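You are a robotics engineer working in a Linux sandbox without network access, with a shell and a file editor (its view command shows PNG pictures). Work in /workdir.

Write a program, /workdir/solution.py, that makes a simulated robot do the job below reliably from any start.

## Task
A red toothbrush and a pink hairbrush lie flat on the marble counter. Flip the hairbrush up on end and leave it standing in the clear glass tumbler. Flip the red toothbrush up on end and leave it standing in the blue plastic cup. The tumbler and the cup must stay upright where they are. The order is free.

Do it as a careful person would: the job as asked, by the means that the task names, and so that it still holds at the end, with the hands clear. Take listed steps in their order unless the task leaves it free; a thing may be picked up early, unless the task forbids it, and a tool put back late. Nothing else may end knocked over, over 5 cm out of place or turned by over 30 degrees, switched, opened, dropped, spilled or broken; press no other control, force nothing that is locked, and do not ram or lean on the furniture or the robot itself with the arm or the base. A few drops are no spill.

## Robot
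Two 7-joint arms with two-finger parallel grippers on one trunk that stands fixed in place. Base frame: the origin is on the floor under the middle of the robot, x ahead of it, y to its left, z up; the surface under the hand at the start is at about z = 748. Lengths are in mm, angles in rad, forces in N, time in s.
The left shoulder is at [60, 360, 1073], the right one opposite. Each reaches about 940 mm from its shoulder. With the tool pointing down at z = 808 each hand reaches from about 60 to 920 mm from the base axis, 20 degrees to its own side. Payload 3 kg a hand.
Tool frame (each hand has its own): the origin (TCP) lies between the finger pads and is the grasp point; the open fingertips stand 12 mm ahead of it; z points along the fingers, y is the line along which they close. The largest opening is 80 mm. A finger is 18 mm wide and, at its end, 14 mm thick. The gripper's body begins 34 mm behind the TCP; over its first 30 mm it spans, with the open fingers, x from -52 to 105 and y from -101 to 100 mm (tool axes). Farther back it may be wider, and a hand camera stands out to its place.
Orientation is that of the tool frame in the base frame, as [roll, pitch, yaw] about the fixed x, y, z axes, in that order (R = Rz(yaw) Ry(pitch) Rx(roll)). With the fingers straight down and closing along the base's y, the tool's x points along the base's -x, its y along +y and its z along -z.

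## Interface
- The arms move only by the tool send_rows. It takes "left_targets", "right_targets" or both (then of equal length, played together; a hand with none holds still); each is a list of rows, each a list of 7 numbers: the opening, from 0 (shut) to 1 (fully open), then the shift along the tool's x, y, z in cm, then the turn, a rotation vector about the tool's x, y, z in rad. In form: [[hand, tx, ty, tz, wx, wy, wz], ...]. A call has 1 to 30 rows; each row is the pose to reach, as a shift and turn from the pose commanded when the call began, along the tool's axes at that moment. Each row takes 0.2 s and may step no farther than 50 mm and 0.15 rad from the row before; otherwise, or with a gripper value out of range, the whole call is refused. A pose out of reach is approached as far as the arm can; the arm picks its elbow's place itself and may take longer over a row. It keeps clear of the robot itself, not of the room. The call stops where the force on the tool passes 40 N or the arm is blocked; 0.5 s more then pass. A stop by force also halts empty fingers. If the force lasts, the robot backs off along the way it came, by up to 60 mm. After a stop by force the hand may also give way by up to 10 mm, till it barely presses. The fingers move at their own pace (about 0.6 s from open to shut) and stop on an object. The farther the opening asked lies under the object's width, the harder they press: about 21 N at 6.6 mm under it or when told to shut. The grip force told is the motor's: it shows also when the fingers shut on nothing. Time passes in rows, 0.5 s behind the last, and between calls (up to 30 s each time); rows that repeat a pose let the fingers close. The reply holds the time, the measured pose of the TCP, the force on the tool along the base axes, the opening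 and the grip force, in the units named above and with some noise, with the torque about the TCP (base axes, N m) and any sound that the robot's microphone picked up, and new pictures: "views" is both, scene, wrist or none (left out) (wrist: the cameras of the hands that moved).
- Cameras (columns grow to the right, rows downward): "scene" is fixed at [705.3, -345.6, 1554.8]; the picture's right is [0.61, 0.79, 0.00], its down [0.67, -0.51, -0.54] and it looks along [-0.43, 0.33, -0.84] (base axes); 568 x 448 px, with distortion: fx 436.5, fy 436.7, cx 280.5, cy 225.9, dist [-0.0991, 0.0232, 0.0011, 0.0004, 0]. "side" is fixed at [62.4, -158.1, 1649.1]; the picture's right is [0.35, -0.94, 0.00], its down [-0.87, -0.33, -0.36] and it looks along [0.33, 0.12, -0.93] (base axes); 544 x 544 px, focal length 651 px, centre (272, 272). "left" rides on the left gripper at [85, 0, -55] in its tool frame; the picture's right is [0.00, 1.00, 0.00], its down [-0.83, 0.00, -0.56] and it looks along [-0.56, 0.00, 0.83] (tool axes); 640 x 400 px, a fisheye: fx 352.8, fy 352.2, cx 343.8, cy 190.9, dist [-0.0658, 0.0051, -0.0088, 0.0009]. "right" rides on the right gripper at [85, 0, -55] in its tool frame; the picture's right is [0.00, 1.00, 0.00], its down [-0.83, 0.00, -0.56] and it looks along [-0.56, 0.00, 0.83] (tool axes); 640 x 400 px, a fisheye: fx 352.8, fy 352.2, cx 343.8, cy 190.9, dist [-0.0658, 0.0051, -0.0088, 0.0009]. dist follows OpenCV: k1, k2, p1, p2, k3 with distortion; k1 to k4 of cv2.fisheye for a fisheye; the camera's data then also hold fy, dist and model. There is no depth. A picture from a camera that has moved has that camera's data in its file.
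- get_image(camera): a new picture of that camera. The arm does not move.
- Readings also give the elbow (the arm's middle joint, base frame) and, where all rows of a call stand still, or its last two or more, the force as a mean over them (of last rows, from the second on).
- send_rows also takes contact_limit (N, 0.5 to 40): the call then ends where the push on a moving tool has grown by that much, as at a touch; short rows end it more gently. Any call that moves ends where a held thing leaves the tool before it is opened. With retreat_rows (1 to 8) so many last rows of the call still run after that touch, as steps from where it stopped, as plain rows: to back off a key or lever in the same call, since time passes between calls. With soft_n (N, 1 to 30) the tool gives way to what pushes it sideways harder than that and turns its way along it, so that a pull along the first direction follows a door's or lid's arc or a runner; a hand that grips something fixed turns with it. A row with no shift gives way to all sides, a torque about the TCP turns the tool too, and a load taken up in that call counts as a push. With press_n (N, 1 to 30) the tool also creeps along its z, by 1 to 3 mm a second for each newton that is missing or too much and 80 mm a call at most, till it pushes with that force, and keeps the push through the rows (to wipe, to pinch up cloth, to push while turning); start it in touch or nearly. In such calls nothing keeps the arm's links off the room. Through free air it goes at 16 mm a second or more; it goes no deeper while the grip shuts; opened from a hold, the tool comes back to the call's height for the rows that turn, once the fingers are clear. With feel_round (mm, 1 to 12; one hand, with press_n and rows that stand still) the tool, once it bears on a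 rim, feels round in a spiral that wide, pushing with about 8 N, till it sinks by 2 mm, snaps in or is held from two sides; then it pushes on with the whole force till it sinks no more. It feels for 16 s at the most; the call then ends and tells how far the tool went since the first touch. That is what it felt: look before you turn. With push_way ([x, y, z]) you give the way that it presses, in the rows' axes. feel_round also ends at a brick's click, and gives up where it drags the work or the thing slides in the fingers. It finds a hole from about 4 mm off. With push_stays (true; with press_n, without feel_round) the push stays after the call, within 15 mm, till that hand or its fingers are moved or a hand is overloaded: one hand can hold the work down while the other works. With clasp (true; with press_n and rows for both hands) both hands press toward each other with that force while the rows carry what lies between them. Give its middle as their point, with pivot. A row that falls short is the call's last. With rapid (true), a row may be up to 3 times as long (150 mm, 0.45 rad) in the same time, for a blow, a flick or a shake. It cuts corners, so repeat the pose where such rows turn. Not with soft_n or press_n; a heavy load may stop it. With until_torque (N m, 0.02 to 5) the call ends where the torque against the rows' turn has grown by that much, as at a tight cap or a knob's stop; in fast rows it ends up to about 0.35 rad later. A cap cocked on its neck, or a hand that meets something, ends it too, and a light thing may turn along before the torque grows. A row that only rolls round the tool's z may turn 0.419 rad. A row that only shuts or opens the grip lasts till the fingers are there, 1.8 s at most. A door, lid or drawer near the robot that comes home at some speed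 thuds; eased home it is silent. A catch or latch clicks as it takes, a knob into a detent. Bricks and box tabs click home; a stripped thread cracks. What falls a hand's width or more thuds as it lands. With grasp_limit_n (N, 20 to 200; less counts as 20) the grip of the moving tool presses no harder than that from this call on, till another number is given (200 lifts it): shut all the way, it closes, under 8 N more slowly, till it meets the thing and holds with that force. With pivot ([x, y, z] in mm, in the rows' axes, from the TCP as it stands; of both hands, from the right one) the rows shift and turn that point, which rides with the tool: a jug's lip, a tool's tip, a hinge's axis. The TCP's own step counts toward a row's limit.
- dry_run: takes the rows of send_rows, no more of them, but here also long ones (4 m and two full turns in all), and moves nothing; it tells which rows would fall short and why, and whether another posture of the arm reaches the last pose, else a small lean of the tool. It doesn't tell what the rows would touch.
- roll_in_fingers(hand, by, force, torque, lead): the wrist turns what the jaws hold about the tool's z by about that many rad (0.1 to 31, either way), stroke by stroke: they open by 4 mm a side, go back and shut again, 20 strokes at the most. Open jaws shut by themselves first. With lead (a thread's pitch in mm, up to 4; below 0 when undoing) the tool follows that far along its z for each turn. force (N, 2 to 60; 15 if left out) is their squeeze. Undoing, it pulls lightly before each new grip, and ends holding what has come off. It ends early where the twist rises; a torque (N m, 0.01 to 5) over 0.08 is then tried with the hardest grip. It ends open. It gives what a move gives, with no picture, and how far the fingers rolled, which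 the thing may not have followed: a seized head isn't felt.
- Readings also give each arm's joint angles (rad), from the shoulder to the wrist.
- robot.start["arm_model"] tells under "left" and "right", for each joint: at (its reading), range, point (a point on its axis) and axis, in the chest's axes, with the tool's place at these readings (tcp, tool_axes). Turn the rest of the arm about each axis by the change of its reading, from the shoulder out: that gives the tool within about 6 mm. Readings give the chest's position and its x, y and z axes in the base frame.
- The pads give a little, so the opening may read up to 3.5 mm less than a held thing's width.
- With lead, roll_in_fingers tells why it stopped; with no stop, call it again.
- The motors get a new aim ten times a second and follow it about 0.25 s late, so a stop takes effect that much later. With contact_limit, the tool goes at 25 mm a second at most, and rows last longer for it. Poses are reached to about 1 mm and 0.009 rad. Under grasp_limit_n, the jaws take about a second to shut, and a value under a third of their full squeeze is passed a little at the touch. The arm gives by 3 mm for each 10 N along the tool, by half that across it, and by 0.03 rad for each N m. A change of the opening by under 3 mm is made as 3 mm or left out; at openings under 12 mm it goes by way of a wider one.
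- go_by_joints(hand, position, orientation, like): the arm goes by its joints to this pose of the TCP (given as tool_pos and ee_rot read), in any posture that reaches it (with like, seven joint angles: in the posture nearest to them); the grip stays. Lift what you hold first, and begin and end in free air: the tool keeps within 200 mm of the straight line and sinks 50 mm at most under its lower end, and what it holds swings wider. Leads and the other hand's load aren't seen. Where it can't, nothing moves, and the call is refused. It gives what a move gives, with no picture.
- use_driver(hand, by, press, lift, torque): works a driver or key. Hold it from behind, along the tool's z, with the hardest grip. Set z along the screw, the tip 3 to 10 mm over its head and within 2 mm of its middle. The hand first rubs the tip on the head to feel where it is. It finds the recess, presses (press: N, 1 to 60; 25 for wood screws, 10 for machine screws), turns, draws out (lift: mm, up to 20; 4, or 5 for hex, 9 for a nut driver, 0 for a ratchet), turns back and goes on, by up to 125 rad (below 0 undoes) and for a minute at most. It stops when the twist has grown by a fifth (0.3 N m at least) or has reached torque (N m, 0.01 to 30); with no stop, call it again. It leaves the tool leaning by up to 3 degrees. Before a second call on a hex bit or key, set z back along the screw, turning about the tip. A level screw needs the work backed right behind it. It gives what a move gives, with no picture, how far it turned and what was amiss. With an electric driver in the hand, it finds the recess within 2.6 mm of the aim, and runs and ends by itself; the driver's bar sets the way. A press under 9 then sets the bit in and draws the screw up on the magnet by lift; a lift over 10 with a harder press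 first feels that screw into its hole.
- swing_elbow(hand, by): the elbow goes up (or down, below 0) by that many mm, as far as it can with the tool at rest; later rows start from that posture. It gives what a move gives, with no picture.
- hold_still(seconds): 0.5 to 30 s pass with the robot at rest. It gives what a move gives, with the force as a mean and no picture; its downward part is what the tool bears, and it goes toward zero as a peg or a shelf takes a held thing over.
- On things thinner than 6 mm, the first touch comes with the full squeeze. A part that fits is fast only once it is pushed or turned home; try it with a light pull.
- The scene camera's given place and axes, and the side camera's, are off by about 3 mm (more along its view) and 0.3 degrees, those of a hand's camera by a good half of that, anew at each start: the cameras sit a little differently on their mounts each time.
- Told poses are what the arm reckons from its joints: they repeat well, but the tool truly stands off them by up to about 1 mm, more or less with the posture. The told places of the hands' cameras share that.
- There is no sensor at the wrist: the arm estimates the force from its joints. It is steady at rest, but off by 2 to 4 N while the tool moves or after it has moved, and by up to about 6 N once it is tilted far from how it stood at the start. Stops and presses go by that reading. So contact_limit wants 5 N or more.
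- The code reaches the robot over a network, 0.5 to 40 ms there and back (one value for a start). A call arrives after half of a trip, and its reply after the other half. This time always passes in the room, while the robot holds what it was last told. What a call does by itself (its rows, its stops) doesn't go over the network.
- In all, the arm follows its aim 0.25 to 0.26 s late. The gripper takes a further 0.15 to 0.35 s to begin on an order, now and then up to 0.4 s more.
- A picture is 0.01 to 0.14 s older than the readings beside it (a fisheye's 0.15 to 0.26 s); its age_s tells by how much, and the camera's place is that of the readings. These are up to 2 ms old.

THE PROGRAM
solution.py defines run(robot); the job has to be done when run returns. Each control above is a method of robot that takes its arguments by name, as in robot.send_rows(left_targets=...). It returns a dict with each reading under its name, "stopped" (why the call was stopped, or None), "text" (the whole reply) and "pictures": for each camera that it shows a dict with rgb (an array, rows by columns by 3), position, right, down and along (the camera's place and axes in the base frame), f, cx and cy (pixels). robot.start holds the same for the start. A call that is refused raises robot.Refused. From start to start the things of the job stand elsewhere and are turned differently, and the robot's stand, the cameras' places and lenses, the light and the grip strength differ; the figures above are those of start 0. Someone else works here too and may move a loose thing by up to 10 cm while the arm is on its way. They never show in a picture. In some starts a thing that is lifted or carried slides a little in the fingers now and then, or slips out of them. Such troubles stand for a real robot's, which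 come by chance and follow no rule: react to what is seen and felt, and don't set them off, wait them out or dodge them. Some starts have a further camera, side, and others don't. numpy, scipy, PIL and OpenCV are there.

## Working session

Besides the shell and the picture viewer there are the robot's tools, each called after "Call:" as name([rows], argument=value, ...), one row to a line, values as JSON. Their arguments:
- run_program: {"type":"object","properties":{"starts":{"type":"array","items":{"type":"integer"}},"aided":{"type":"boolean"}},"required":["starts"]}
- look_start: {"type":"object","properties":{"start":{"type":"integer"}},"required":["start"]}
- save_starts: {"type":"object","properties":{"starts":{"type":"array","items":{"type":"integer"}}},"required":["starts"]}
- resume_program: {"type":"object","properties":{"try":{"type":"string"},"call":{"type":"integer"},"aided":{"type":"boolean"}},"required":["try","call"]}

Start 0 reads:
clock: 0.0
left_tool_pos: [409.0, 31.6, 1060.1]
left_ee_rot: [3.14, 0.003, 3.14]
left_ft_force: [0.0, 0.0, 0.0]
left_moment: [0.0, 0.0, 0.0]
left_width: 80.0
left_grip_force: 0.1
left_joint angles: [-0.44, -0.452, 1.107, 2.295, 0.45, 1.101, 0.407]
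left_elbow: [-3.0, 249.1, 1373.0]
right_tool_pos: [392.3, -331.1, 981.9]
right_ee_rot: [-3.142, 0.0, 3.141]
right_ft_force: [0.0, 0.0, 0.0]
right_moment: [0.0, 0.0, 0.0]
right_width: 80.0
right_grip_force: 0.1
right_joint angles: [0.019, -0.55, 0.075, 2.855, 0.052, 0.836, 0.047]
right_elbow: [-35.0, -355.8, 1385.0]
chest position: [0.0, 0.1, 1073.0]
chest axes: [[1.0, 0.0, 0.0], [0.0, 1.0, 0.0], [0.0, 0.0, 1.0]]
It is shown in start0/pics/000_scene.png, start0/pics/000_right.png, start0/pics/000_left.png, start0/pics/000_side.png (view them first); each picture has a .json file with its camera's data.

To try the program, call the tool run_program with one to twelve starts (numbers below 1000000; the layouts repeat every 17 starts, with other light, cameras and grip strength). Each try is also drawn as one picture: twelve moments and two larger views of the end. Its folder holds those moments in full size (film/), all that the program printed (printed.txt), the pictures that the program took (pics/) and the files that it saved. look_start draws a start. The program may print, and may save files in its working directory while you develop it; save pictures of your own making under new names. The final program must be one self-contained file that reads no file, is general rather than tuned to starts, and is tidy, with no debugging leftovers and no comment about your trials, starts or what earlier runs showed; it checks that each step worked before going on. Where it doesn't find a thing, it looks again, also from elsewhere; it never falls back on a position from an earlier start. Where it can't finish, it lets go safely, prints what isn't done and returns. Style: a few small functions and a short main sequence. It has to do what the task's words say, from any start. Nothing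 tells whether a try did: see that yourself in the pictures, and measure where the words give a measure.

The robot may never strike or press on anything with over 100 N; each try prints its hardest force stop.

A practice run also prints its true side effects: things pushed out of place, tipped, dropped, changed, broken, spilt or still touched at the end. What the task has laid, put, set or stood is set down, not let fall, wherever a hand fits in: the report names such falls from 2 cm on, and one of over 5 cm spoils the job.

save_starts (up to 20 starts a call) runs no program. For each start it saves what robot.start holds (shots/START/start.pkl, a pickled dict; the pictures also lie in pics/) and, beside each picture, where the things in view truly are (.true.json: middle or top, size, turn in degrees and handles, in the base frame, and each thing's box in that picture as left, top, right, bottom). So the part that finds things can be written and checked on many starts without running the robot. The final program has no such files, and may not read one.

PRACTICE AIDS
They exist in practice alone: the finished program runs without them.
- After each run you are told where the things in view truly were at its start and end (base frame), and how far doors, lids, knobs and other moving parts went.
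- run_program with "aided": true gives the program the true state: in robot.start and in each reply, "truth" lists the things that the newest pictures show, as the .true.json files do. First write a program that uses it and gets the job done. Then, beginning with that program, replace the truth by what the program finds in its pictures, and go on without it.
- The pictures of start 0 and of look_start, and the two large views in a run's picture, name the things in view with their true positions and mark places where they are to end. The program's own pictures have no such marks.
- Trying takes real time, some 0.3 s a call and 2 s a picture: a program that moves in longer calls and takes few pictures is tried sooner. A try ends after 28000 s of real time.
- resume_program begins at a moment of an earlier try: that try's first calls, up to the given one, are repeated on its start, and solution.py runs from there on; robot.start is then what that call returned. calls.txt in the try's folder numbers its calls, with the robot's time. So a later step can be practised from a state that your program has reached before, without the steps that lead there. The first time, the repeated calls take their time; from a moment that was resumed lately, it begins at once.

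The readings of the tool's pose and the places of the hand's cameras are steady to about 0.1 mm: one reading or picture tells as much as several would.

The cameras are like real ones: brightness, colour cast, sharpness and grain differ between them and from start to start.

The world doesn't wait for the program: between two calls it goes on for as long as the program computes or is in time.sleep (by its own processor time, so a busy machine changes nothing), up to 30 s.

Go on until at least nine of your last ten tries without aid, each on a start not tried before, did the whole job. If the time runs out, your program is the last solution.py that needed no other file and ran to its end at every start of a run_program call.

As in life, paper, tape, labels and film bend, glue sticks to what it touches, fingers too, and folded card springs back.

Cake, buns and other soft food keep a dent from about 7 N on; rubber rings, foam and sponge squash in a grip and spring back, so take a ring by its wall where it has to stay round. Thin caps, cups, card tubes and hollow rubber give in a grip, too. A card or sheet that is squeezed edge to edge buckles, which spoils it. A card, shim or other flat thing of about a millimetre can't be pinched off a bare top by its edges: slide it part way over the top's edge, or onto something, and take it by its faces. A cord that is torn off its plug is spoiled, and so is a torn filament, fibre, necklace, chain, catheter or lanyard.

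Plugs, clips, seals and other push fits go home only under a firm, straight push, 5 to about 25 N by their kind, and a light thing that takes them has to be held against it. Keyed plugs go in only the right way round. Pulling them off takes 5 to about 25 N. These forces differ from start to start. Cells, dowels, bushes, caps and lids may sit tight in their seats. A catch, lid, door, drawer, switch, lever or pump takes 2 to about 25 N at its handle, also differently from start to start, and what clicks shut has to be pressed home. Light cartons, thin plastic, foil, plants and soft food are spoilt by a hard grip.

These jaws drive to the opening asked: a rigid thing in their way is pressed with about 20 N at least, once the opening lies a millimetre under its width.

```bash
cd /workdir; ls -laR . | head -50; cat start0/pics/*.json; nproc; python3 -c "import cv2,scipy,numpy;print(cv2.__version__,scipy.__version__,numpy.__version__)"
```

```text
.:
total 16
drwxr-xr-x  4 agent agent 4096 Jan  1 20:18 .
drwxr-xr-x 22 root  root  4096 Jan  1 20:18 ..
drwxr-xr-x  2 agent agent 4096 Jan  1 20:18 pics
drwxr-xr-x  3 agent agent 4096 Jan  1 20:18 start0

./pics:
total 8
drwxr-xr-x 2 agent agent 4096 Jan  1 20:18 .
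drwxr-xr-x 4 agent agent 4096 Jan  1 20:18 ..

./start0:
total 12
drwxr-xr-x 3 agent agent 4096 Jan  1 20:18 .
drwxr-xr-x 4 agent agent 4096 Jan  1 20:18 ..
drwxr-xr-x 2 agent agent 4096 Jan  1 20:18 pics

./start0/pics:
total 1512
drwxr-xr-x 2 agent agent   4096 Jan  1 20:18 .
drwxr-xr-x 3 agent agent   4096 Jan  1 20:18 ..
-rw-r--r-- 1 agent agent    270 Jan  1  1970 000_left.json
-rw-r--r-- 1 agent agent 343238 Jan  1  1970 000_left.png
-rw-r--r-- 1 agent agent    272 Jan  1  1970 000_right.json
-rw-r--r-- 1 agent agent 319506 Jan  1  1970 000_right.png
-rw-r--r-- 1 agent agent    274 Jan  1  1970 000_scene.json
-rw-r--r-- 1 agent agent 380693 Jan  1  1970 000_scene.png
-rw-r--r-- 1 agent agent    195 Jan  1  1970 000_side.json
-rw-r--r-- 1 agent agent 472167 Jan  1  1970 000_side.png
{"position": [324.6, 32.7, 1114.5], "right": [0.0034, 1.0, 0.0019], "down": [0.8247, -0.0038, 0.5656], "along": [0.5656, -0.0004, -0.8247], "f": 352.8, "cx": 343.8, "cy": 190.9, "fy": 352.2, "dist": [-0.0658, 0.0051, -0.0088, 0.0009], "model": "fisheye", "age_s": 0.189}{"position": [307.3, -331.6, 1037.2], "right": [0.0009, 1.0, 0.0002], "down": [0.8264, -0.0008, 0.5631], "along": [0.5631, -0.0003, -0.8264], "f": 352.8, "cx": 343.8, "cy": 190.9, "fy": 352.2, "dist": [-0.0658, 0.0051, -0.0088, 0.0009], "model": "fisheye", "age_s": 0.239}{"position": [705.3, -345.6, 1554.8], "right": [0.6094, 0.7929, 0.0], "down": [0.6691, -0.5142, -0.5365], "along": [-0.4254, 0.3269, -0.8439], "f": 436.5, "cx": 280.5, "cy": 225.9, "fy": 436.7, "dist": [-0.0991, 0.0232, 0.0011, 0.0004, 0], "model": "radial", "age_s": 0.033}{"position": [62.4, -158.1, 1649.1], "right": [0.3497, -0.9368, 0.0], "down": [-0.8749, -0.3266, -0.3575], "along": [0.3349, 0.125, -0.9339], "f": 650.9, "cx": 272.0, "cy": 272.0, "age_s":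 0.023}2
4.12.0 1.16.1 2.3.5
```

View /workdir/start0/pics/000_scene.png

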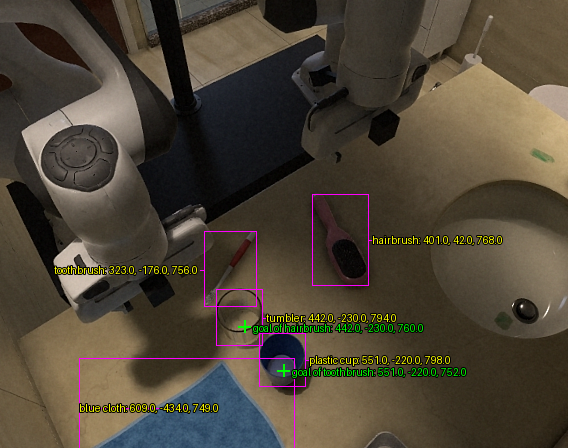

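View /workdir/start0/pics/000_side.png

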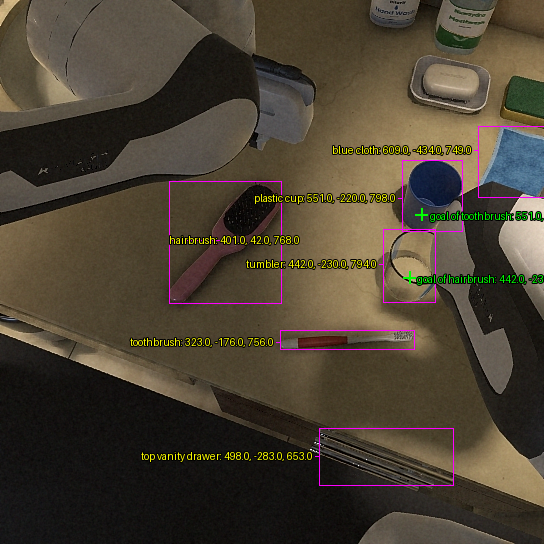

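View /workdir/start0/pics/000_left.png

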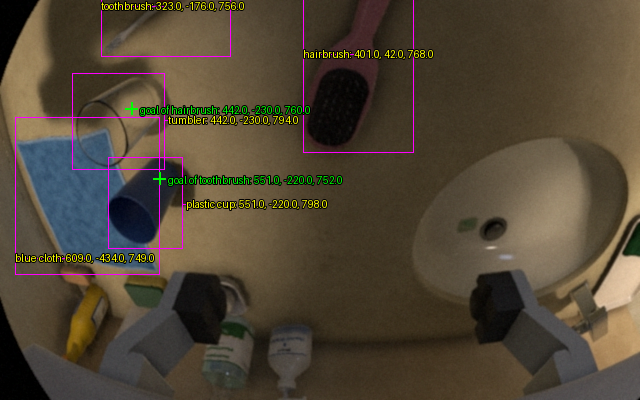

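View /workdir/start0/pics/000_right.png

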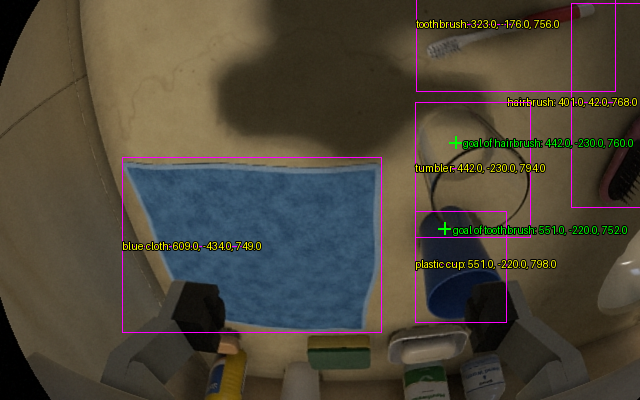

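Call:
save_starts(starts=[0,1,2,3,4,5,6,7,8,9,10,11,12,13,14,15,16])

```text
shots/0: start.pkl, pics/000_scene.true.json, pics/000_right.true.json, pics/000_left.true.json, pics/000_side.true.json
shots/1: start.pkl, pics/000_scene.true.json, pics/000_right.true.json, pics/000_left.true.json, pics/000_side.true.json
shots/2: start.pkl, pics/000_scene.true.json, pics/000_right.true.json, pics/000_left.true.json, pics/000_side.true.json
shots/3: start.pkl, pics/000_scene.true.json, pics/000_right.true.json, pics/000_left.true.json, pics/000_side.true.json
shots/4: start.pkl, pics/000_scene.true.json, pics/000_right.true.json, pics/000_left.true.json, pics/000_side.true.json
shots/5: start.pkl, pics/000_scene.true.json, pics/000_right.true.json, pics/000_left.true.json, pics/000_side.true.json
shots/6: start.pkl, pics/000_scene.true.json, pics/000_right.true.json, pics/000_left.true.json, pics/000_side.true.json
shots/7: start.pkl, pics/000_scene.true.json, pics/000_right.true.json, pics/000_left.true.json, pics/000_side.true.json
shots/8: start.pkl, pics/000_scene.true.json, pics/000_right.true.json, pics/000_left.true.json, pics/000_side.true.json
shots/9: start.pkl, pics/000_scene.true.json, pics/000_right.true.json, pics/000_left.true.json, pics/000_side.true.json
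shots/10: start.pkl, pics/000_scene.true.json, pics/000_right.true.json, pics/000_left.true.json, pics/000_side.true.json
shots/11: start.pkl, pics/000_scene.true.json, pics/000_right.true.json, pics/000_left.true.json, pics/000_side.true.json
shots/12: start.pkl, pics/000_scene.true.json, pics/000_right.true.json, pics/000_left.true.json, pics/000_side.true.json
shots/13: start.pkl, pics/000_scene.true.json, pics/000_right.true.json, pics/000_left.true.json, pics/000_side.true.json
shots/14: start.pkl, pics/000_scene.true.json, pics/000_right.true.json, pics/000_left.true.json, pics/000_side.true.json
shots/15: start.pkl, pics/000_scene.true.json, pics/000_right.true.json, pics/000_left.true.json, pics/000_side.true.json
shots/16: start.pkl, pics/000_scene.true.json, pics/000_right.true.json, pics/000_left.true.json, pics/000_side.true.json
```

```bash
cd /workdir; ls shots/0 shots/0/pics; cat shots/0/pics/000_scene.true.json; echo; cat shots/0/pics/000_side.true.json; echo; python3 -c "
import pickle
s=pickle.load(open('shots/0/start.pkl','rb'))
for k,v in s.items():
    if k=='pictures':
        for c,p in v.items(): print(c,{a:(b if a!='rgb' else b.shape) for a,b in p.items()})
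    else: print(k,repr(v))
"
```

```text
shots/0:
pics
start.pkl

shots/0/pics:
000_left.json
000_left.png
000_left.true.json
000_right.json
000_right.png
000_right.true.json
000_scene.json
000_scene.png
000_scene.true.json
000_side.json
000_side.png
000_side.true.json
{"time_s": 0.0, "things": [{"name": "hairbrush", "centre": [401.0, 42.0, 768.0], "size": [234.0, 68.0, 40.0], "yaw": -18.0, "tilt": 3, "foot_top_z": [746.0, 790.0], "handles": [[334.0, 63.0, 757.0]], "box": [312, 194, 368, 285]}, {"name": "tumbler", "top": [442.0, -230.0, 760.0], "size": [49.0, 49.0], "yaw": -19.0}, {"name": "toothbrush", "centre": [323.0, -176.0, 756.0], "size": [190.0, 15.0, 17.0], "yaw": -66.0, "tilt": 0, "foot_top_z": [748.0, 765.0], "handles": [[307.0, -141.0, 752.0]], "box": [204, 231, 256, 306]}, {"name": "beaker", "top": [551.0, -220.0, 752.0], "size": [39.0, 39.0], "yaw": -90.0}, {"name": "tumbler", "centre": [442.0, -230.0, 794.0], "size": [80.0, 78.0, 92.0], "yaw": -19.0, "tilt": 0, "foot_top_z": [748.0, 840.0], "box": [216, 289, 262, 345]}, {"name": "plastic cup", "centre": [551.0, -220.0, 798.0], "size": [74.0, 72.0, 100.0], "yaw": -90.0, "tilt": 0, "foot_top_z": [748.0, 848.0], "box": [259, 333, 305, 386]}, {"name": "blue cloth", "centre": [609.0, -434.0, 749.0], "corners": [[743.0, -581.0, 749.0], [751.0, -298.0, 749.0], [470.0, -295.0, 749.0], [462.0, -579.0, 749.0]], "top_z": 752.0, "own_corners": [[462.0, -579.0, 749.0], [743.0, -581.0, 749.0], [751.0, -298.0, 749.0], [470.0, -295.0, 749.0]], "lies_open": 1.0, "box": [79, 358, 294, 464]}, {"name": "top vanity drawer", "centre": [498.0, -283.0, 653.0], "handles": [[202.0, -283.0, 667.0]], "moves": "slides", "axis": [-1.0, 0.0, 0.0], "now": 0.0, "shut_open": [0.0, 575.0]}]}
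{"time_s": 0.0, "things": [{"name": "hairbrush", "centre": [401.0, 42.0, 768.0], "size": [234.0, 68.0, 40.0], "yaw": -18.0, "tilt": 3, "foot_top_z": [746.0, 790.0], "handles": [[334.0, 63.0, 757.0]], "box": [169, 181, 281, 303]}, {"name": "tumbler", "top": [442.0, -230.0, 760.0], "size": [49.0, 49.0], "yaw": -19.0}, {"name": "toothbrush", "centre": [323.0, -176.0, 756.0], "size": [190.0, 15.0, 17.0], "yaw": -66.0, "tilt": 0, "foot_top_z": [748.0, 765.0], "handles": [[307.0, -141.0, 752.0]], "box": [280, 330, 414, 349]}, {"name": "beaker", "top": [551.0, -220.0, 752.0], "size": [39.0, 39.0], "yaw": -90.0}, {"name": "tumbler", "centre": [442.0, -230.0, 794.0], "size": [80.0, 78.0, 92.0], "yaw": -19.0, "tilt": 0, "foot_top_z": [748.0, 840.0], "box": [383, 229, 435, 302]}, {"name": "plastic cup", "centre": [551.0, -220.0, 798.0], "size": [74.0, 72.0, 100.0], "yaw": -90.0, "tilt": 0, "foot_top_z": [748.0, 848.0], "box": [402, 160, 462, 231]}, {"name": "blue cloth", "centre": [609.0, -434.0, 749.0], "corners": [[743.0, -581.0, 749.0], [751.0, -298.0, 749.0], [470.0, -295.0, 749.0], [462.0, -579.0, 749.0]], "top_z": 752.0, "own_corners": [[462.0, -579.0, 749.0], [743.0, -581.0, 749.0], [751.0, -298.0, 749.0], [470.0, -295.0, 749.0]], "lies_open": 1.0, "box": [478, 126, 544, 197]}, {"name": "top vanity drawer", "centre": [498.0, -283.0, 653.0], "handles": [[202.0, -283.0, 667.0]], "moves": "slides", "axis": [-1.0, 0.0, 0.0], "now": 0.0, "shut_open": [0.0, 575.0], "box": [319, 428, 453, 485]}]}
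stopped None
text 'clock: 0.0\nleft_tool_pos: [409.0, 31.6, 1060.1]\nleft_ee_rot: [3.14, 0.003, 3.14]\nleft_ft_force: [0.0, 0.0, 0.0]\nleft_moment: [0.0, 0.0, 0.0]\nleft_width: 80.0\nleft_grip_force: 0.1\nleft_joint angles: [-0.44, -0.452, 1.107, 2.295, 0.45, 1.101, 0.407]\nleft_elbow: [-3.0, 249.1, 1373.0]\nright_tool_pos: [392.3, -331.1, 981.9]\nright_ee_rot: [-3.142, 0.0, 3.141]\nright_ft_force: [0.0, 0.0, 0.0]\nright_moment: [0.0, 0.0, 0.0]\nright_width: 80.0\nright_grip_force: 0.1\nright_joint angles: [0.019, -0.55, 0.075, 2.855, 0.052, 0.836, 0.047]\nright_elbow: [-35.0, -355.8, 1385.0]\nchest position: [0.0, 0.1, 1073.0]\nchest axes: [[1.0, 0.0, 0.0], [0.0, 1.0, 0.0], [0.0, 0.0, 1.0]]'
clock 0.0
left_tool_pos [409.0, 31.6, 1060.1]
left_ee_rot [3.14, 0.003, 3.14]
left_ft_force [0.0, 0.0, 0.0]
left_moment [0.0, 0.0, 0.0]
left_width 80.0
left_grip_force 0.1
left_joint angles [-0.44, -0.452, 1.107, 2.295, 0.45, 1.101, 0.407]
left_elbow [-3.0, 249.1, 1373.0]
right_tool_pos [392.3, -331.1, 981.9]
right_ee_rot [-3.142, 0.0, 3.141]
right_ft_force [0.0, 0.0, 0.0]
right_moment [0.0, 0.0, 0.0]
right_width 80.0
right_grip_force 0.1
right_joint angles [0.019, -0.55, 0.075, 2.855, 0.052, 0.836, 0.047]
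right_elbow [-35.0, -355.8, 1385.0]
chest position [0.0, 0.1, 1073.0]
chest axes [[1.0, 0.0, 0.0], [0.0, 1.0, 0.0], [0.0, 0.0, 1.0]]
scene {'position': array([ 705.3, -345.6, 1554.8]), 'right': array([0.6094, 0.7929, 0.    ]), 'down': array([ 0.6691, -0.5142, -0.5365]), 'along': array([-0.4254,  0.3269, -0.8439]), 'f': 436.5, 'cx': 280.5, 'cy': 225.9, 'fy': 436.7, 'dist': array([-0.0991,  0.0232,  0.0011,  0.0004,  0.    ]), 'model': 'radial', 'age_s': 0.033, 'rgb': (448, 568, 3)}
right {'position': array([ 307.3, -331.6, 1037.2]), 'right': array([9.e-04, 1.e+00, 2.e-04]), 'down': array([ 8.264e-01, -8.000e-04,  5.631e-01]), 'along': array([ 5.631e-01, -3.000e-04, -8.264e-01]), 'f': 352.8, 'cx': 343.8, 'cy': 190.9, 'fy': 352.2, 'dist': array([-0.0658,  0.0051, -0.0088,  0.0009]), 'model': 'fisheye', 'age_s': 0.239, 'rgb': (400, 640, 3)}
left {'position': array([ 324.6,   32.7, 1114.5]), 'right': array([0.0034, 1.    , 0.0019]), 'down': array([ 0.8247, -0.0038,  0.5656]), 'along': array([ 5.656e-01, -4.000e-04, -8.247e-01]), 'f': 352.8, 'cx': 343.8, 'cy': 190.9, 'fy': 352.2, 'dist': array([-0.0658,  0.0051, -0.0088,  0.0009]), 'model': 'fisheye', 'age_s': 0.189, 'rgb': (400, 640, 3)}
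side {'position': array([  62.4, -158.1, 1649.1]), 'right': array([ 0.3497, -0.9368,  0.    ]), 'down': array([-0.8749, -0.3266, -0.3575]), 'along': array([ 0.3349,  0.125 , -0.9339]), 'f': 650.9, 'cx': 272.0, 'cy': 272.0, 'age_s': 0.023, 'rgb': (544, 544, 3)}
arm_model {'left': {'at': [-0.4393, -0.45204, 1.10636, 2.29581, 0.44977, 1.102, 0.40684], 'range': [[-2.86234, 2.86234], [-1.72788, 1.72788], [-2.86234, 2.86234], [0.10472, 3.03687], [-2.86234, 2.86234], [-0.57596, 3.12414], [-3.64774, 2.07694]], 'point': [[60.0, 360.0, 0.0], [60.0, 360.0, 0.0], [-64.9, 301.3, 284.3], [-3.5, 248.7, 300.4], [327.6, 66.3, 193.8], [327.6, 66.3, 193.8], [408.7, 31.4, 87.0]], 'axis': [[0.0, 0.0, -1.0], [-0.4252, 0.9051, 0.0], [0.3953, 0.1857, -0.8996], [0.5375, 0.7474, 0.3905], [-0.8197, 0.3543, 0.4501], [0.3979, 0.9174, 0.0025], [-0.0029, -0.0015, 1.0]], 'slides': [False, False, False, False, False, False, False], 'tcp': [409.0, 31.6, -13.0], 'tool_axes': [[-1.0, 0.0025, -0.0029], [0.0025, 1.0, 0.0015], [0.0029, 0.0015, -1.0]]}, 'right': {'at': [0.01937, -0.54926, 0.0747, 2.85518, 0.05253, 0.83514, 0.04782], 'range': [[-2.86234, 2.86234], [-1.72788, 1.72788], [-2.86234, 2.86234], [0.10472, 3.03687], [-2.86234, 2.86234], [-0.57596, 3.12414], [-3.64774, 2.07694]], 'point': [[60.0, -360.0, 0.0], [60.0, -360.0, 0.0], [-104.9, -363.2, 269.5], [-34.9, -355.7, 312.5], [304.5, -335.1, 115.8], [304.5, -335.1, 115.8], [392.3, -330.9, 8.8]], 'axis': [[0.0, 0.0, 1.0], [-0.0193, 0.9998, 0.0], [-0.5219, -0.0101, 0.8529], [-0.0829, 0.9958, -0.039], [0.7405, 0.0354, -0.6712], [-0.0478, 0.9989, -0.0001], [-0.0002, -0.0001, -1.0]], 'slides': [False, False, False, False, False, False, False], 'tcp': [392.3, -330.9, -91.2], 'tool_axes': [[-1.0, 0.0, 0.0002], [0.0, 1.0, -0.0001], [-0.0002, -0.0001, -1.0]]}}
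```

```bash
cd /workdir; python3 -c "
import pickle,json,numpy as np
for i in range(17):
    s=pickle.load(open(f'shots/{i}/start.pkl','rb'))
    T={}
    for c in s['pictures']:
        for t in json.load(open(f'shots/{i}/pics/000_{c}.true.json'))['things']:
            T[(t['name'],'top' in t)]=t
    print(i,list(s['pictures']),s['left_tool_pos'],s['right_tool_pos'],s['chest position'],s['pictures']['scene']['position'],s['pictures']['scene']['rgb'].shape,s['pictures']['left']['rgb'].shape)
    for k,t in T.items():
        if k[1]: continue
        print('    ',k[0],t.get('centre'),t.get('size'),t.get('yaw'),t.get('tilt'),t.get('foot_top_z'),t.get('handles'))
"
```

```text
0 ['scene', 'right', 'left', 'side'] [409.0, 31.6, 1060.1] [392.3, -331.1, 981.9] [0.0, 0.1, 1073.0] [ 705.3 -345.6 1554.8] (448, 568, 3) (400, 640, 3)
     hairbrush [401.0, 42.0, 768.0] [234.0, 68.0, 40.0] -18.0 3 [746.0, 790.0] [[334.0, 63.0, 757.0]]
     toothbrush [323.0, -176.0, 756.0] [190.0, 15.0, 17.0] -66.0 0 [748.0, 765.0] [[307.0, -141.0, 752.0]]
     tumbler [442.0, -230.0, 794.0] [80.0, 78.0, 92.0] -19.0 0 [748.0, 840.0] None
     plastic cup [551.0, -220.0, 798.0] [74.0, 72.0, 100.0] -90.0 0 [748.0, 848.0] None
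     blue cloth [609.0, -434.0, 749.0] None None None None None
     top vanity drawer [498.0, -283.0, 653.0] None None None None [[202.0, -283.0, 667.0]]
1 ['scene', 'right', 'left', 'side'] [576.4, 349.2, 1055.7] [547.9, -155.1, 1021.1] [0.2, 0.0, 1072.8] [ 200.6  772.7 1424.8] (448, 568, 3) (400, 640, 3)
     hairbrush [342.0, 251.0, 768.0] [234.0, 68.0, 40.0] -91.0 3 [746.0, 790.0] [[342.0, 321.0, 757.0]]
     toothbrush [266.0, 88.0, 756.0] [190.0, 15.0, 17.0] -97.0 0 [748.0, 765.0] [[271.0, 126.0, 752.0]]
     plastic cup [377.0, -112.0, 798.0] [74.0, 72.0, 100.0] -169.0 0 [748.0, 848.0] None
     bar of soap [785.0, -200.0, 772.0] [87.0, 57.0, 30.0] -81.0 0 [757.0, 787.0] None
     lid [895.0, -185.0, 949.0] [38.0, 38.0, 30.0] -80.0 0 [934.0, 964.0] None
     tumbler [462.0, 90.0, 794.0] [80.0, 78.0, 92.0] 136.0 0 [748.0, 840.0] None
     soap dish [785.0, -200.0, 760.0] [125.0, 90.0, 24.0] -85.0 0 [748.0, 772.0] None
     tap lever [848.0, 497.0, 844.0] None None None None [[829.0, 468.0, 864.0]]
     soap pump bottle pump [897.0, -61.0, 906.0] None None None None [[900.0, -70.0, 913.0]]
     tap temperature dial [867.0, 496.0, 836.0] None None None None [[868.0, 495.0, 836.0]]
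     top vanity drawer [498.0, -283.0, 653.0] None None None None [[202.0, -283.0, 667.0]]
     blue cloth [609.0, -434.0, 749.0] None None None None None
     mouthwash bottle [895.0, -185.0, 854.0] [76.0, 76.0, 213.0] -80.0 0 [748.0, 961.0] None
     sponge [798.0, -337.0, 764.0] None None None None None
2 ['scene', 'right', 'left', 'side'] [488.3, 224.7, 1050.9] [505.1, -229.9, 1023.3] [-0.1, 0.2, 1073.0] [ 801.2   39.1 1539. ] (448, 568, 3) (400, 640, 3)
     hairbrush [272.0, 180.0, 768.0] [234.0, 68.0, 40.0] -111.0 3 [746.0, 790.0] [[296.0, 246.0, 757.0]]
     toothbrush [875.0, -336.0, 846.0] [190.0, 15.0, 17.0] 134.0 81 [751.0, 941.0] [[876.0, -340.0, 808.0]]
     plastic cup [402.0, -215.0, 798.0] [74.0, 72.0, 100.0] 29.0 0 [748.0, 848.0] None
     tumbler [474.0, 120.0, 794.0] [80.0, 78.0, 92.0] -72.0 0 [748.0, 840.0] None
     blue cloth [609.0, -384.0, 749.0] None None None None None
     top vanity drawer [498.0, -233.0, 653.0] None None None None [[202.0, -233.0, 667.0]]
     bar of soap [785.0, -150.0, 772.0] [87.0, 57.0, 30.0] -81.0 0 [757.0, 787.0] None
     sponge [798.0, -287.0, 764.0] None None None None None
     soap dish [785.0, -150.0, 760.0] [125.0, 90.0, 24.0] -85.0 0 [748.0, 772.0] None
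     lid [895.0, -135.0, 949.0] [38.0, 38.0, 30.0] -80.0 0 [934.0, 964.0] None
     spray bottle trigger [833.0, -467.0, 973.0] None None None None [[827.0, -463.0, 968.0]]
     mouthwash bottle [895.0, -135.0, 854.0] [76.0, 76.0, 213.0] -80.0 0 [748.0, 961.0] None
3 ['scene', 'right', 'left', 'side'] [608.1, 166.2, 1065.4] [451.1, -361.2, 999.3] [-0.1, 0.1, 1072.9] [ 254.   660.9 1313.5] (448, 568, 3) (400, 640, 3)
     hairbrush [323.0, 138.0, 768.0] [234.0, 68.0, 40.0] -78.0 3 [746.0, 790.0] [[308.0, 207.0, 757.0]]
     toothbrush [384.0, -161.0, 756.0] [190.0, 15.0, 17.0] 26.0 0 [748.0, 765.0] [[350.0, -178.0, 752.0]]
     plastic cup [387.0, -355.0, 798.0] [74.0, 72.0, 100.0] 45.0 0 [748.0, 848.0] None
     socket switch [670.0, -535.0, 1147.0] None None None None [[670.0, -532.0, 1140.0]]
     tumbler [463.0, 116.0, 794.0] [80.0, 78.0, 92.0] 129.0 0 [748.0, 840.0] None
     blue cloth [659.0, -384.0, 749.0] None None None None None
     top vanity drawer [548.0, -233.0, 653.0] None None None None [[252.0, -233.0, 667.0]]
     soap pump bottle pump [947.0, -10.0, 906.0] None None None None [[950.0, -20.0, 913.0]]
     spray bottle trigger [883.0, -467.0, 973.0] None None None None [[877.0, -463.0, 968.0]]
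4 ['scene', 'right', 'left', 'side'] [535.3, 235.3, 991.3] [502.8, -187.9, 1006.6] [-0.1, 0.0, 1073.2] [ 282.9  734.  1576.7] (448, 568, 3) (400, 640, 3)
     hairbrush [335.0, 391.0, 768.0] [234.0, 68.0, 40.0] 84.0 3 [746.0, 790.0] [[328.0, 321.0, 757.0]]
     toothbrush [875.0, -336.0, 846.0] [190.0, 15.0, 17.0] 134.0 81 [751.0, 941.0] [[876.0, -340.0, 808.0]]
     plastic cup [434.0, -102.0, 798.0] [74.0, 72.0, 100.0] 39.0 0 [748.0, 848.0] None
     tumbler [296.0, -56.0, 794.0] [80.0, 78.0, 92.0] 38.0 0 [748.0, 840.0] None
     blue cloth [609.0, -384.0, 749.0] None None None None None
     top vanity drawer [498.0, -233.0, 653.0] None None None None [[202.0, -233.0, 667.0]]
     bar of soap [785.0, -150.0, 772.0] [87.0, 57.0, 30.0] -81.0 0 [757.0, 787.0] None
     soap dish [785.0, -150.0, 760.0] [125.0, 90.0, 24.0] -85.0 0 [748.0, 772.0] None
     sponge [798.0, -287.0, 764.0] None None None None None
     lid [895.0, -135.0, 949.0] [38.0, 38.0, 30.0] -80.0 0 [934.0, 964.0] None
     mouthwash bottle [895.0, -135.0, 854.0] [76.0, 76.0, 213.0] -80.0 0 [748.0, 961.0] None
     spray bottle trigger [833.0, -467.0, 973.0] None None None None [[827.0, -463.0, 968.0]]
     soap pump bottle pump [897.0, -11.0, 906.0] None None None None [[900.0, -20.0, 913.0]]
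5 ['scene', 'right', 'left', 'side'] [505.5, 323.2, 972.9] [599.6, -106.8, 997.0] [-0.1, 0.1, 1073.0] [  15.1  844.6 1493.3] (448, 568, 3) (400, 640, 3)
     hairbrush [434.0, 494.0, 768.0] [234.0, 68.0, 40.0] 99.0 3 [746.0, 790.0] [[446.0, 424.0, 757.0]]
     toothbrush [358.0, -212.0, 756.0] [190.0, 15.0, 17.0] -63.0 0 [748.0, 765.0] [[341.0, -178.0, 752.0]]
     plastic cup [391.0, -53.0, 798.0] [74.0, 72.0, 100.0] -17.0 0 [748.0, 848.0] None
     bar of soap [785.0, -200.0, 772.0] [87.0, 57.0, 30.0] -81.0 0 [757.0, 787.0] None
     lid [895.0, -185.0, 949.0] [38.0, 38.0, 30.0] -80.0 0 [934.0, 964.0] None
     soap pump bottle pump [897.0, -61.0, 906.0] None None None None [[900.0, -70.0, 913.0]]
     soap dish [785.0, -200.0, 760.0] [125.0, 90.0, 24.0] -85.0 0 [748.0, 772.0] None
     mouthwash bottle [895.0, -185.0, 854.0] [76.0, 76.0, 213.0] -80.0 0 [748.0, 961.0] None
     soap pump bottle [900.0, -70.0, 816.0] [78.0, 50.0, 137.0] -75.0 0 [748.0, 885.0] None
     sponge [798.0, -337.0, 764.0] None None None None None
     top vanity drawer [498.0, -283.0, 653.0] None None None None [[202.0, -283.0, 667.0]]
     tap lever [848.0, 497.0, 844.0] None None None None [[829.0, 468.0, 864.0]]
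     tumbler [273.0, 0.0, 794.0] [80.0, 78.0, 92.0] -13.0 0 [748.0, 840.0] None
     blue cloth [609.0, -434.0, 749.0] None None None None None
6 ['scene', 'right', 'left', 'side'] [511.5, 89.5, 1009.4] [455.8, -429.7, 1075.5] [-0.1, 0.0, 1073.0] [ 343.3 1082.8 1552.3] (448, 568, 3) (400, 640, 3)
     hairbrush [358.0, 277.0, 768.0] [234.0, 68.0, 40.0] -52.0 3 [746.0, 790.0] [[314.0, 332.0, 757.0]]
     toothbrush [396.0, -167.0, 756.0] [190.0, 15.0, 17.0] -100.0 0 [748.0, 765.0] [[402.0, -130.0, 752.0]]
     socket switch [620.0, -535.0, 1147.0] None None None None [[620.0, -532.0, 1140.0]]
     plastic cup [404.0, -393.0, 798.0] [74.0, 72.0, 100.0] -177.0 0 [748.0, 848.0] None
     blue cloth [609.0, -384.0, 749.0] None None None None None
     spray bottle trigger [833.0, -467.0, 973.0] None None None None [[827.0, -463.0, 968.0]]
     tumbler [287.0, -151.0, 794.0] [80.0, 78.0, 92.0] -150.0 0 [748.0, 840.0] None
     soap pump bottle pump [897.0, -10.0, 906.0] None None None None [[900.0, -20.0, 913.0]]
     bar of soap [785.0, -150.0, 772.0] [87.0, 57.0, 30.0] -81.0 0 [757.0, 787.0] None
     soap dish [785.0, -150.0, 760.0] [125.0, 90.0, 24.0] -85.0 0 [748.0, 772.0] None
     lid [895.0, -135.0, 949.0] [38.0, 38.0, 30.0] -80.0 0 [934.0, 964.0] None
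     nail brush [778.0, -492.0, 765.0] [95.0, 36.0, 34.0] -88.0 0 [748.0, 782.0] None
7 ['scene', 'right', 'left', 'side'] [472.4, 235.1, 1006.4] [509.6, -212.4, 1033.9] [0.0, 0.2, 1073.0] [ 857.7  538.4 1462.5] (448, 568, 3) (400, 640, 3)
     hairbrush [425.0, 393.0, 768.0] [234.0, 68.0, 40.0] -141.0 3 [746.0, 790.0] [[479.0, 438.0, 757.0]]
     toothbrush [304.0, -292.0, 756.0] [190.0, 15.0, 17.0] -76.0 0 [748.0, 765.0] [[295.0, -255.0, 752.0]]
     tumbler [458.0, -112.0, 794.0] [80.0, 78.0, 92.0] 21.0 0 [748.0, 840.0] None
     plastic cup [513.0, 0.0, 798.0] [74.0, 72.0, 100.0] -22.0 0 [748.0, 848.0] None
     blue cloth [659.0, -384.0, 749.0] None None None None None
     bar of soap [835.0, -150.0, 772.0] [87.0, 57.0, 30.0] -81.0 0 [757.0, 787.0] None
     soap dish [835.0, -150.0, 760.0] [125.0, 90.0, 24.0] -85.0 0 [748.0, 772.0] None
     sponge [848.0, -287.0, 764.0] None None None None None
8 ['scene', 'right', 'left', 'side'] [69.1, 780.1, 1005.4] [534.4, 6.3, 1064.4] [-0.0, -0.0, 1072.9] [ 313.6 1128.1 2008.8] (448, 568, 3) (400, 640, 3)
     hairbrush [294.0, 583.0, 768.0] [234.0, 68.0, 40.0] -104.0 3 [746.0, 790.0] [[311.0, 651.0, 757.0]]
     toothbrush [240.0, -190.0, 756.0] [190.0, 15.0, 17.0] -87.0 0 [748.0, 765.0] [[238.0, -152.0, 752.0]]
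     plastic cup [303.0, 165.0, 798.0] [74.0, 72.0, 100.0] -159.0 0 [748.0, 848.0] None
     soap pump bottle pump [897.0, -11.0, 906.0] None None None None [[900.0, -20.0, 913.0]]
     lid [895.0, -135.0, 949.0] [38.0, 38.0, 30.0] -80.0 0 [934.0, 964.0] None
     tumbler [425.0, 282.0, 794.0] [80.0, 78.0, 92.0] -25.0 0 [748.0, 840.0] None
     towel ring [156.0, 735.0, 604.0] None None None None [[156.0, 735.0, 532.0]]
     bar of soap [785.0, -150.0, 772.0] [87.0, 57.0, 30.0] -81.0 0 [757.0, 787.0] None
     soap dish [785.0, -150.0, 760.0] [125.0, 90.0, 24.0] -85.0 0 [748.0, 772.0] None
9 ['scene', 'right', 'left', 'side'] [529.4, 385.8, 1031.7] [479.8, -71.6, 986.7] [-0.2, -0.1, 1073.1] [ 352.6  912.7 1480.2] (448, 568, 3) (400, 640, 3)
     hairbrush [336.0, 467.0, 768.0] [234.0, 68.0, 40.0] -53.0 3 [746.0, 790.0] [[293.0, 523.0, 757.0]]
     toothbrush [294.0, -202.0, 756.0] [190.0, 15.0, 17.0] -11.0 0 [748.0, 765.0] [[257.0, -195.0, 752.0]]
     tumbler [407.0, 118.0, 794.0] [80.0, 78.0, 92.0] -132.0 0 [748.0, 840.0] None
     plastic cup [260.0, -97.0, 798.0] [74.0, 72.0, 100.0] 99.0 0 [748.0, 848.0] None
     top vanity drawer [498.0, -233.0, 653.0] None None None None [[202.0, -233.0, 667.0]]
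     bar of soap [785.0, -150.0, 772.0] [87.0, 57.0, 30.0] -81.0 0 [757.0, 787.0] None
     soap dish [785.0, -150.0, 760.0] [125.0, 90.0, 24.0] -85.0 0 [748.0, 772.0] None
     tap lever [848.0, 547.0, 844.0] None None None None [[829.0, 518.0, 864.0]]
     blue cloth [609.0, -384.0, 749.0] None None None None None
     tap temperature dial [867.0, 546.0, 836.0] None None None None [[868.0, 545.0, 836.0]]
     lid [895.0, -135.0, 949.0] [38.0, 38.0, 30.0] -80.0 0 [934.0, 964.0] None
     soap pump bottle pump [897.0, -10.0, 906.0] None None None None [[900.0, -20.0, 913.0]]
     sponge [798.0, -287.0, 764.0] None None None None None
     mouthwash bottle [895.0, -135.0, 854.0] [76.0, 76.0, 213.0] -80.0 0 [748.0, 961.0] None
10 ['scene', 'right', 'left', 'side'] [539.4, 155.4, 1062.1] [465.2, -287.0, 1008.0] [0.1, 0.1, 1073.0] [ 331.7  734.2 1349.7] (448, 568, 3) (400, 640, 3)
     hairbrush [448.0, 256.0, 768.0] [234.0, 68.0, 40.0] -142.0 3 [746.0, 790.0] [[503.0, 300.0, 757.0]]
     toothbrush [378.0, -313.0, 756.0] [190.0, 15.0, 17.0] -127.0 0 [748.0, 765.0] [[401.0, -283.0, 752.0]]
     plastic cup [432.0, -158.0, 798.0] [74.0, 72.0, 100.0] -72.0 0 [748.0, 848.0] None
     tumbler [434.0, 67.0, 794.0] [80.0, 78.0, 92.0] -93.0 0 [748.0, 840.0] None
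     top vanity drawer [598.0, -333.0, 653.0] None None None None [[302.0, -333.0, 667.0]]
     blue cloth [709.0, -484.0, 749.0] None None None None None
11 ['scene', 'right', 'left', 'side'] [551.0, 267.7, 1031.2] [501.4, -195.0, 1060.1] [0.1, 0.0, 1072.8] [ 419.1  704.7 1388.1] (448, 568, 3) (400, 640, 3)
     hairbrush [419.0, 270.0, 768.0] [234.0, 68.0, 40.0] 11.0 3 [746.0, 790.0] [[350.0, 256.0, 757.0]]
     toothbrush [353.0, -69.0, 756.0] [190.0, 15.0, 17.0] -26.0 0 [748.0, 765.0] [[319.0, -53.0, 752.0]]
     plastic cup [357.0, -189.0, 798.0] [74.0, 72.0, 100.0] -120.0 0 [748.0, 848.0] None
     socket switch [620.0, -535.0, 1147.0] None None None None [[620.0, -532.0, 1140.0]]
     blue cloth [609.0, -384.0, 749.0] None None None None None
     bar of soap [785.0, -150.0, 772.0] [87.0, 57.0, 30.0] -81.0 0 [757.0, 787.0] None
     lid [895.0, -135.0, 949.0] [38.0, 38.0, 30.0] -80.0 0 [934.0, 964.0] None
     tumbler [257.0, 113.0, 794.0] [80.0, 78.0, 92.0] 102.0 0 [748.0, 840.0] None
     soap dish [785.0, -150.0, 760.0] [125.0, 90.0, 24.0] -85.0 0 [748.0, 772.0] None
     sponge [798.0, -287.0, 764.0] None None None None None
     tap lever [848.0, 547.0, 844.0] None None None None [[829.0, 518.0, 864.0]]
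12 ['scene', 'right', 'left', 'side'] [549.4, 177.8, 975.1] [517.2, -226.0, 1025.7] [0.2, -0.1, 1073.2] [ 185.3  779.4 1503.4] (448, 568, 3) (400, 640, 3)
     hairbrush [424.0, 408.0, 768.0] [234.0, 68.0, 40.0] 133.0 3 [746.0, 790.0] [[473.0, 357.0, 757.0]]
     toothbrush [404.0, -307.0, 756.0] [190.0, 15.0, 17.0] -104.0 0 [748.0, 765.0] [[413.0, -270.0, 752.0]]
     plastic cup [494.0, -187.0, 798.0] [74.0, 72.0, 100.0] -164.0 0 [748.0, 848.0] None
     tumbler [515.0, -13.0, 794.0] [80.0, 78.0, 92.0] 147.0 0 [748.0, 840.0] None
     blue cloth [659.0, -384.0, 749.0] None None None None None
     top vanity drawer [548.0, -233.0, 653.0] None None None None [[252.0, -233.0, 667.0]]
     bar of soap [835.0, -150.0, 772.0] [87.0, 57.0, 30.0] -81.0 0 [757.0, 787.0] None
     soap dish [835.0, -150.0, 760.0] [125.0, 90.0, 24.0] -85.0 0 [748.0, 772.0] None
     sponge [848.0, -287.0, 764.0] None None None None None
     spray bottle trigger [883.0, -467.0, 973.0] None None None None [[877.0, -463.0, 968.0]]
     lid [945.0, -135.0, 949.0] [38.0, 38.0, 30.0] -80.0 0 [934.0, 964.0] None
     soap pump bottle pump [947.0, -10.0, 906.0] None None None None [[950.0, -20.0, 913.0]]
13 ['scene', 'right', 'left', 'side'] [638.4, 244.4, 1019.1] [566.9, -172.7, 1034.2] [0.0, -0.2, 1073.0] [ 144.4  686.9 1497.2] (448, 568, 3) (400, 640, 3)
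     hairbrush [499.0, 354.0, 768.0] [234.0, 68.0, 40.0] 34.0 3 [746.0, 790.0] [[441.0, 314.0, 757.0]]
     toothbrush [445.0, -309.0, 756.0] [190.0, 15.0, 17.0] -55.0 0 [748.0, 765.0] [[423.0, -278.0, 752.0]]
     tumbler [539.0, 95.0, 794.0] [80.0, 78.0, 92.0] -2.0 0 [748.0, 840.0] None
     plastic cup [408.0, -47.0, 798.0] [74.0, 72.0, 100.0] 97.0 0 [748.0, 848.0] None
     blue cloth [709.0, -384.0, 749.0] None None None None None
     top vanity drawer [598.0, -233.0, 653.0] None None None None [[302.0, -233.0, 667.0]]
     bar of soap [885.0, -150.0, 772.0] [87.0, 57.0, 30.0] -81.0 0 [757.0, 787.0] None
     soap dish [885.0, -150.0, 760.0] [125.0, 90.0, 24.0] -85.0 0 [748.0, 772.0] None
     lid [995.0, -135.0, 949.0] [38.0, 38.0, 30.0] -80.0 0 [934.0, 964.0] None
     sponge [898.0, -287.0, 764.0] None None None None None
14 ['scene', 'right', 'left', 'side'] [558.2, 204.4, 1046.3] [527.0, -154.4, 992.4] [-0.0, -0.1, 1073.1] [1080.8 -295.6 1479. ] (448, 568, 3) (400, 640, 3)
     hairbrush [651.0, 369.0, 768.0] [234.0, 68.0, 40.0] 90.0 3 [746.0, 790.0] [[651.0, 299.0, 757.0]]
     toothbrush [525.0, -64.0, 756.0] [190.0, 15.0, 17.0] 13.0 0 [748.0, 765.0] [[488.0, -73.0, 752.0]]
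     plastic cup [648.0, -250.0, 798.0] [74.0, 72.0, 100.0] -173.0 0 [748.0, 848.0] None
     tumbler [721.0, -4.0, 794.0] [80.0, 78.0, 92.0] 168.0 0 [748.0, 840.0] None
     top vanity drawer [748.0, -283.0, 653.0] None None None None [[452.0, -283.0, 667.0]]
15 ['scene', 'right', 'left', 'side'] [570.5, 217.8, 1039.3] [580.7, -346.5, 1062.4] [-0.0, -0.0, 1072.8] [ 953.9  419.4 1569.5] (448, 568, 3) (400, 640, 3)
     hairbrush [522.0, 292.0, 768.0] [234.0, 68.0, 40.0] 114.0 3 [746.0, 790.0] [[551.0, 228.0, 757.0]]
     toothbrush [583.0, -193.0, 756.0] [190.0, 15.0, 17.0] 34.0 0 [748.0, 765.0] [[552.0, -215.0, 752.0]]
     plastic cup [608.0, -333.0, 798.0] [74.0, 72.0, 100.0] 173.0 0 [748.0, 848.0] None
     tumbler [508.0, -31.0, 794.0] [80.0, 78.0, 92.0] 160.0 0 [748.0, 840.0] None
16 ['scene', 'right', 'left', 'side'] [627.5, 278.3, 1024.2] [504.6, -299.5, 1074.9] [0.0, 0.1, 1073.0] [ 988.4  406.1 1505.6] (448, 568, 3) (400, 640, 3)
     hairbrush [574.0, 280.0, 768.0] [234.0, 68.0, 40.0] 88.0 3 [746.0, 790.0] [[573.0, 209.0, 757.0]]
     toothbrush [472.0, -399.0, 756.0] [190.0, 15.0, 17.0] -58.0 0 [748.0, 765.0] [[452.0, -367.0, 752.0]]
     plastic cup [625.0, 0.0, 798.0] [74.0, 72.0, 100.0] 146.0 0 [748.0, 848.0] None
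     tumbler [440.0, -10.0, 794.0] [80.0, 78.0, 92.0] -158.0 0 [748.0, 840.0] None
```

```bash
cd /workdir; python3 -c "
import pickle,json,numpy as np,cv2
for cam in ['scene','side']:
  for b in range(2):
    ims=[]
    for i in range(b*9,b*9+9):
        if i>16: ims.append(np.zeros((448,568,3),np.uint8)); continue
        s=pickle.load(open(f'shots/{i}/start.pkl','rb'))
        im=cv2.resize(s['pictures'][cam]['rgb'][:,:,::-1],(568,448)).copy()
        cv2.putText(im,str(i),(10,30),0,1,(0,255,255),2)
        ims.append(im)
    cv2.imwrite(f'pics/m_{cam}{b}.png',np.vstack([np.hstack(ims[r*3:r*3+3]) for r in range(3)]))
"
```

```text
(no output)
```

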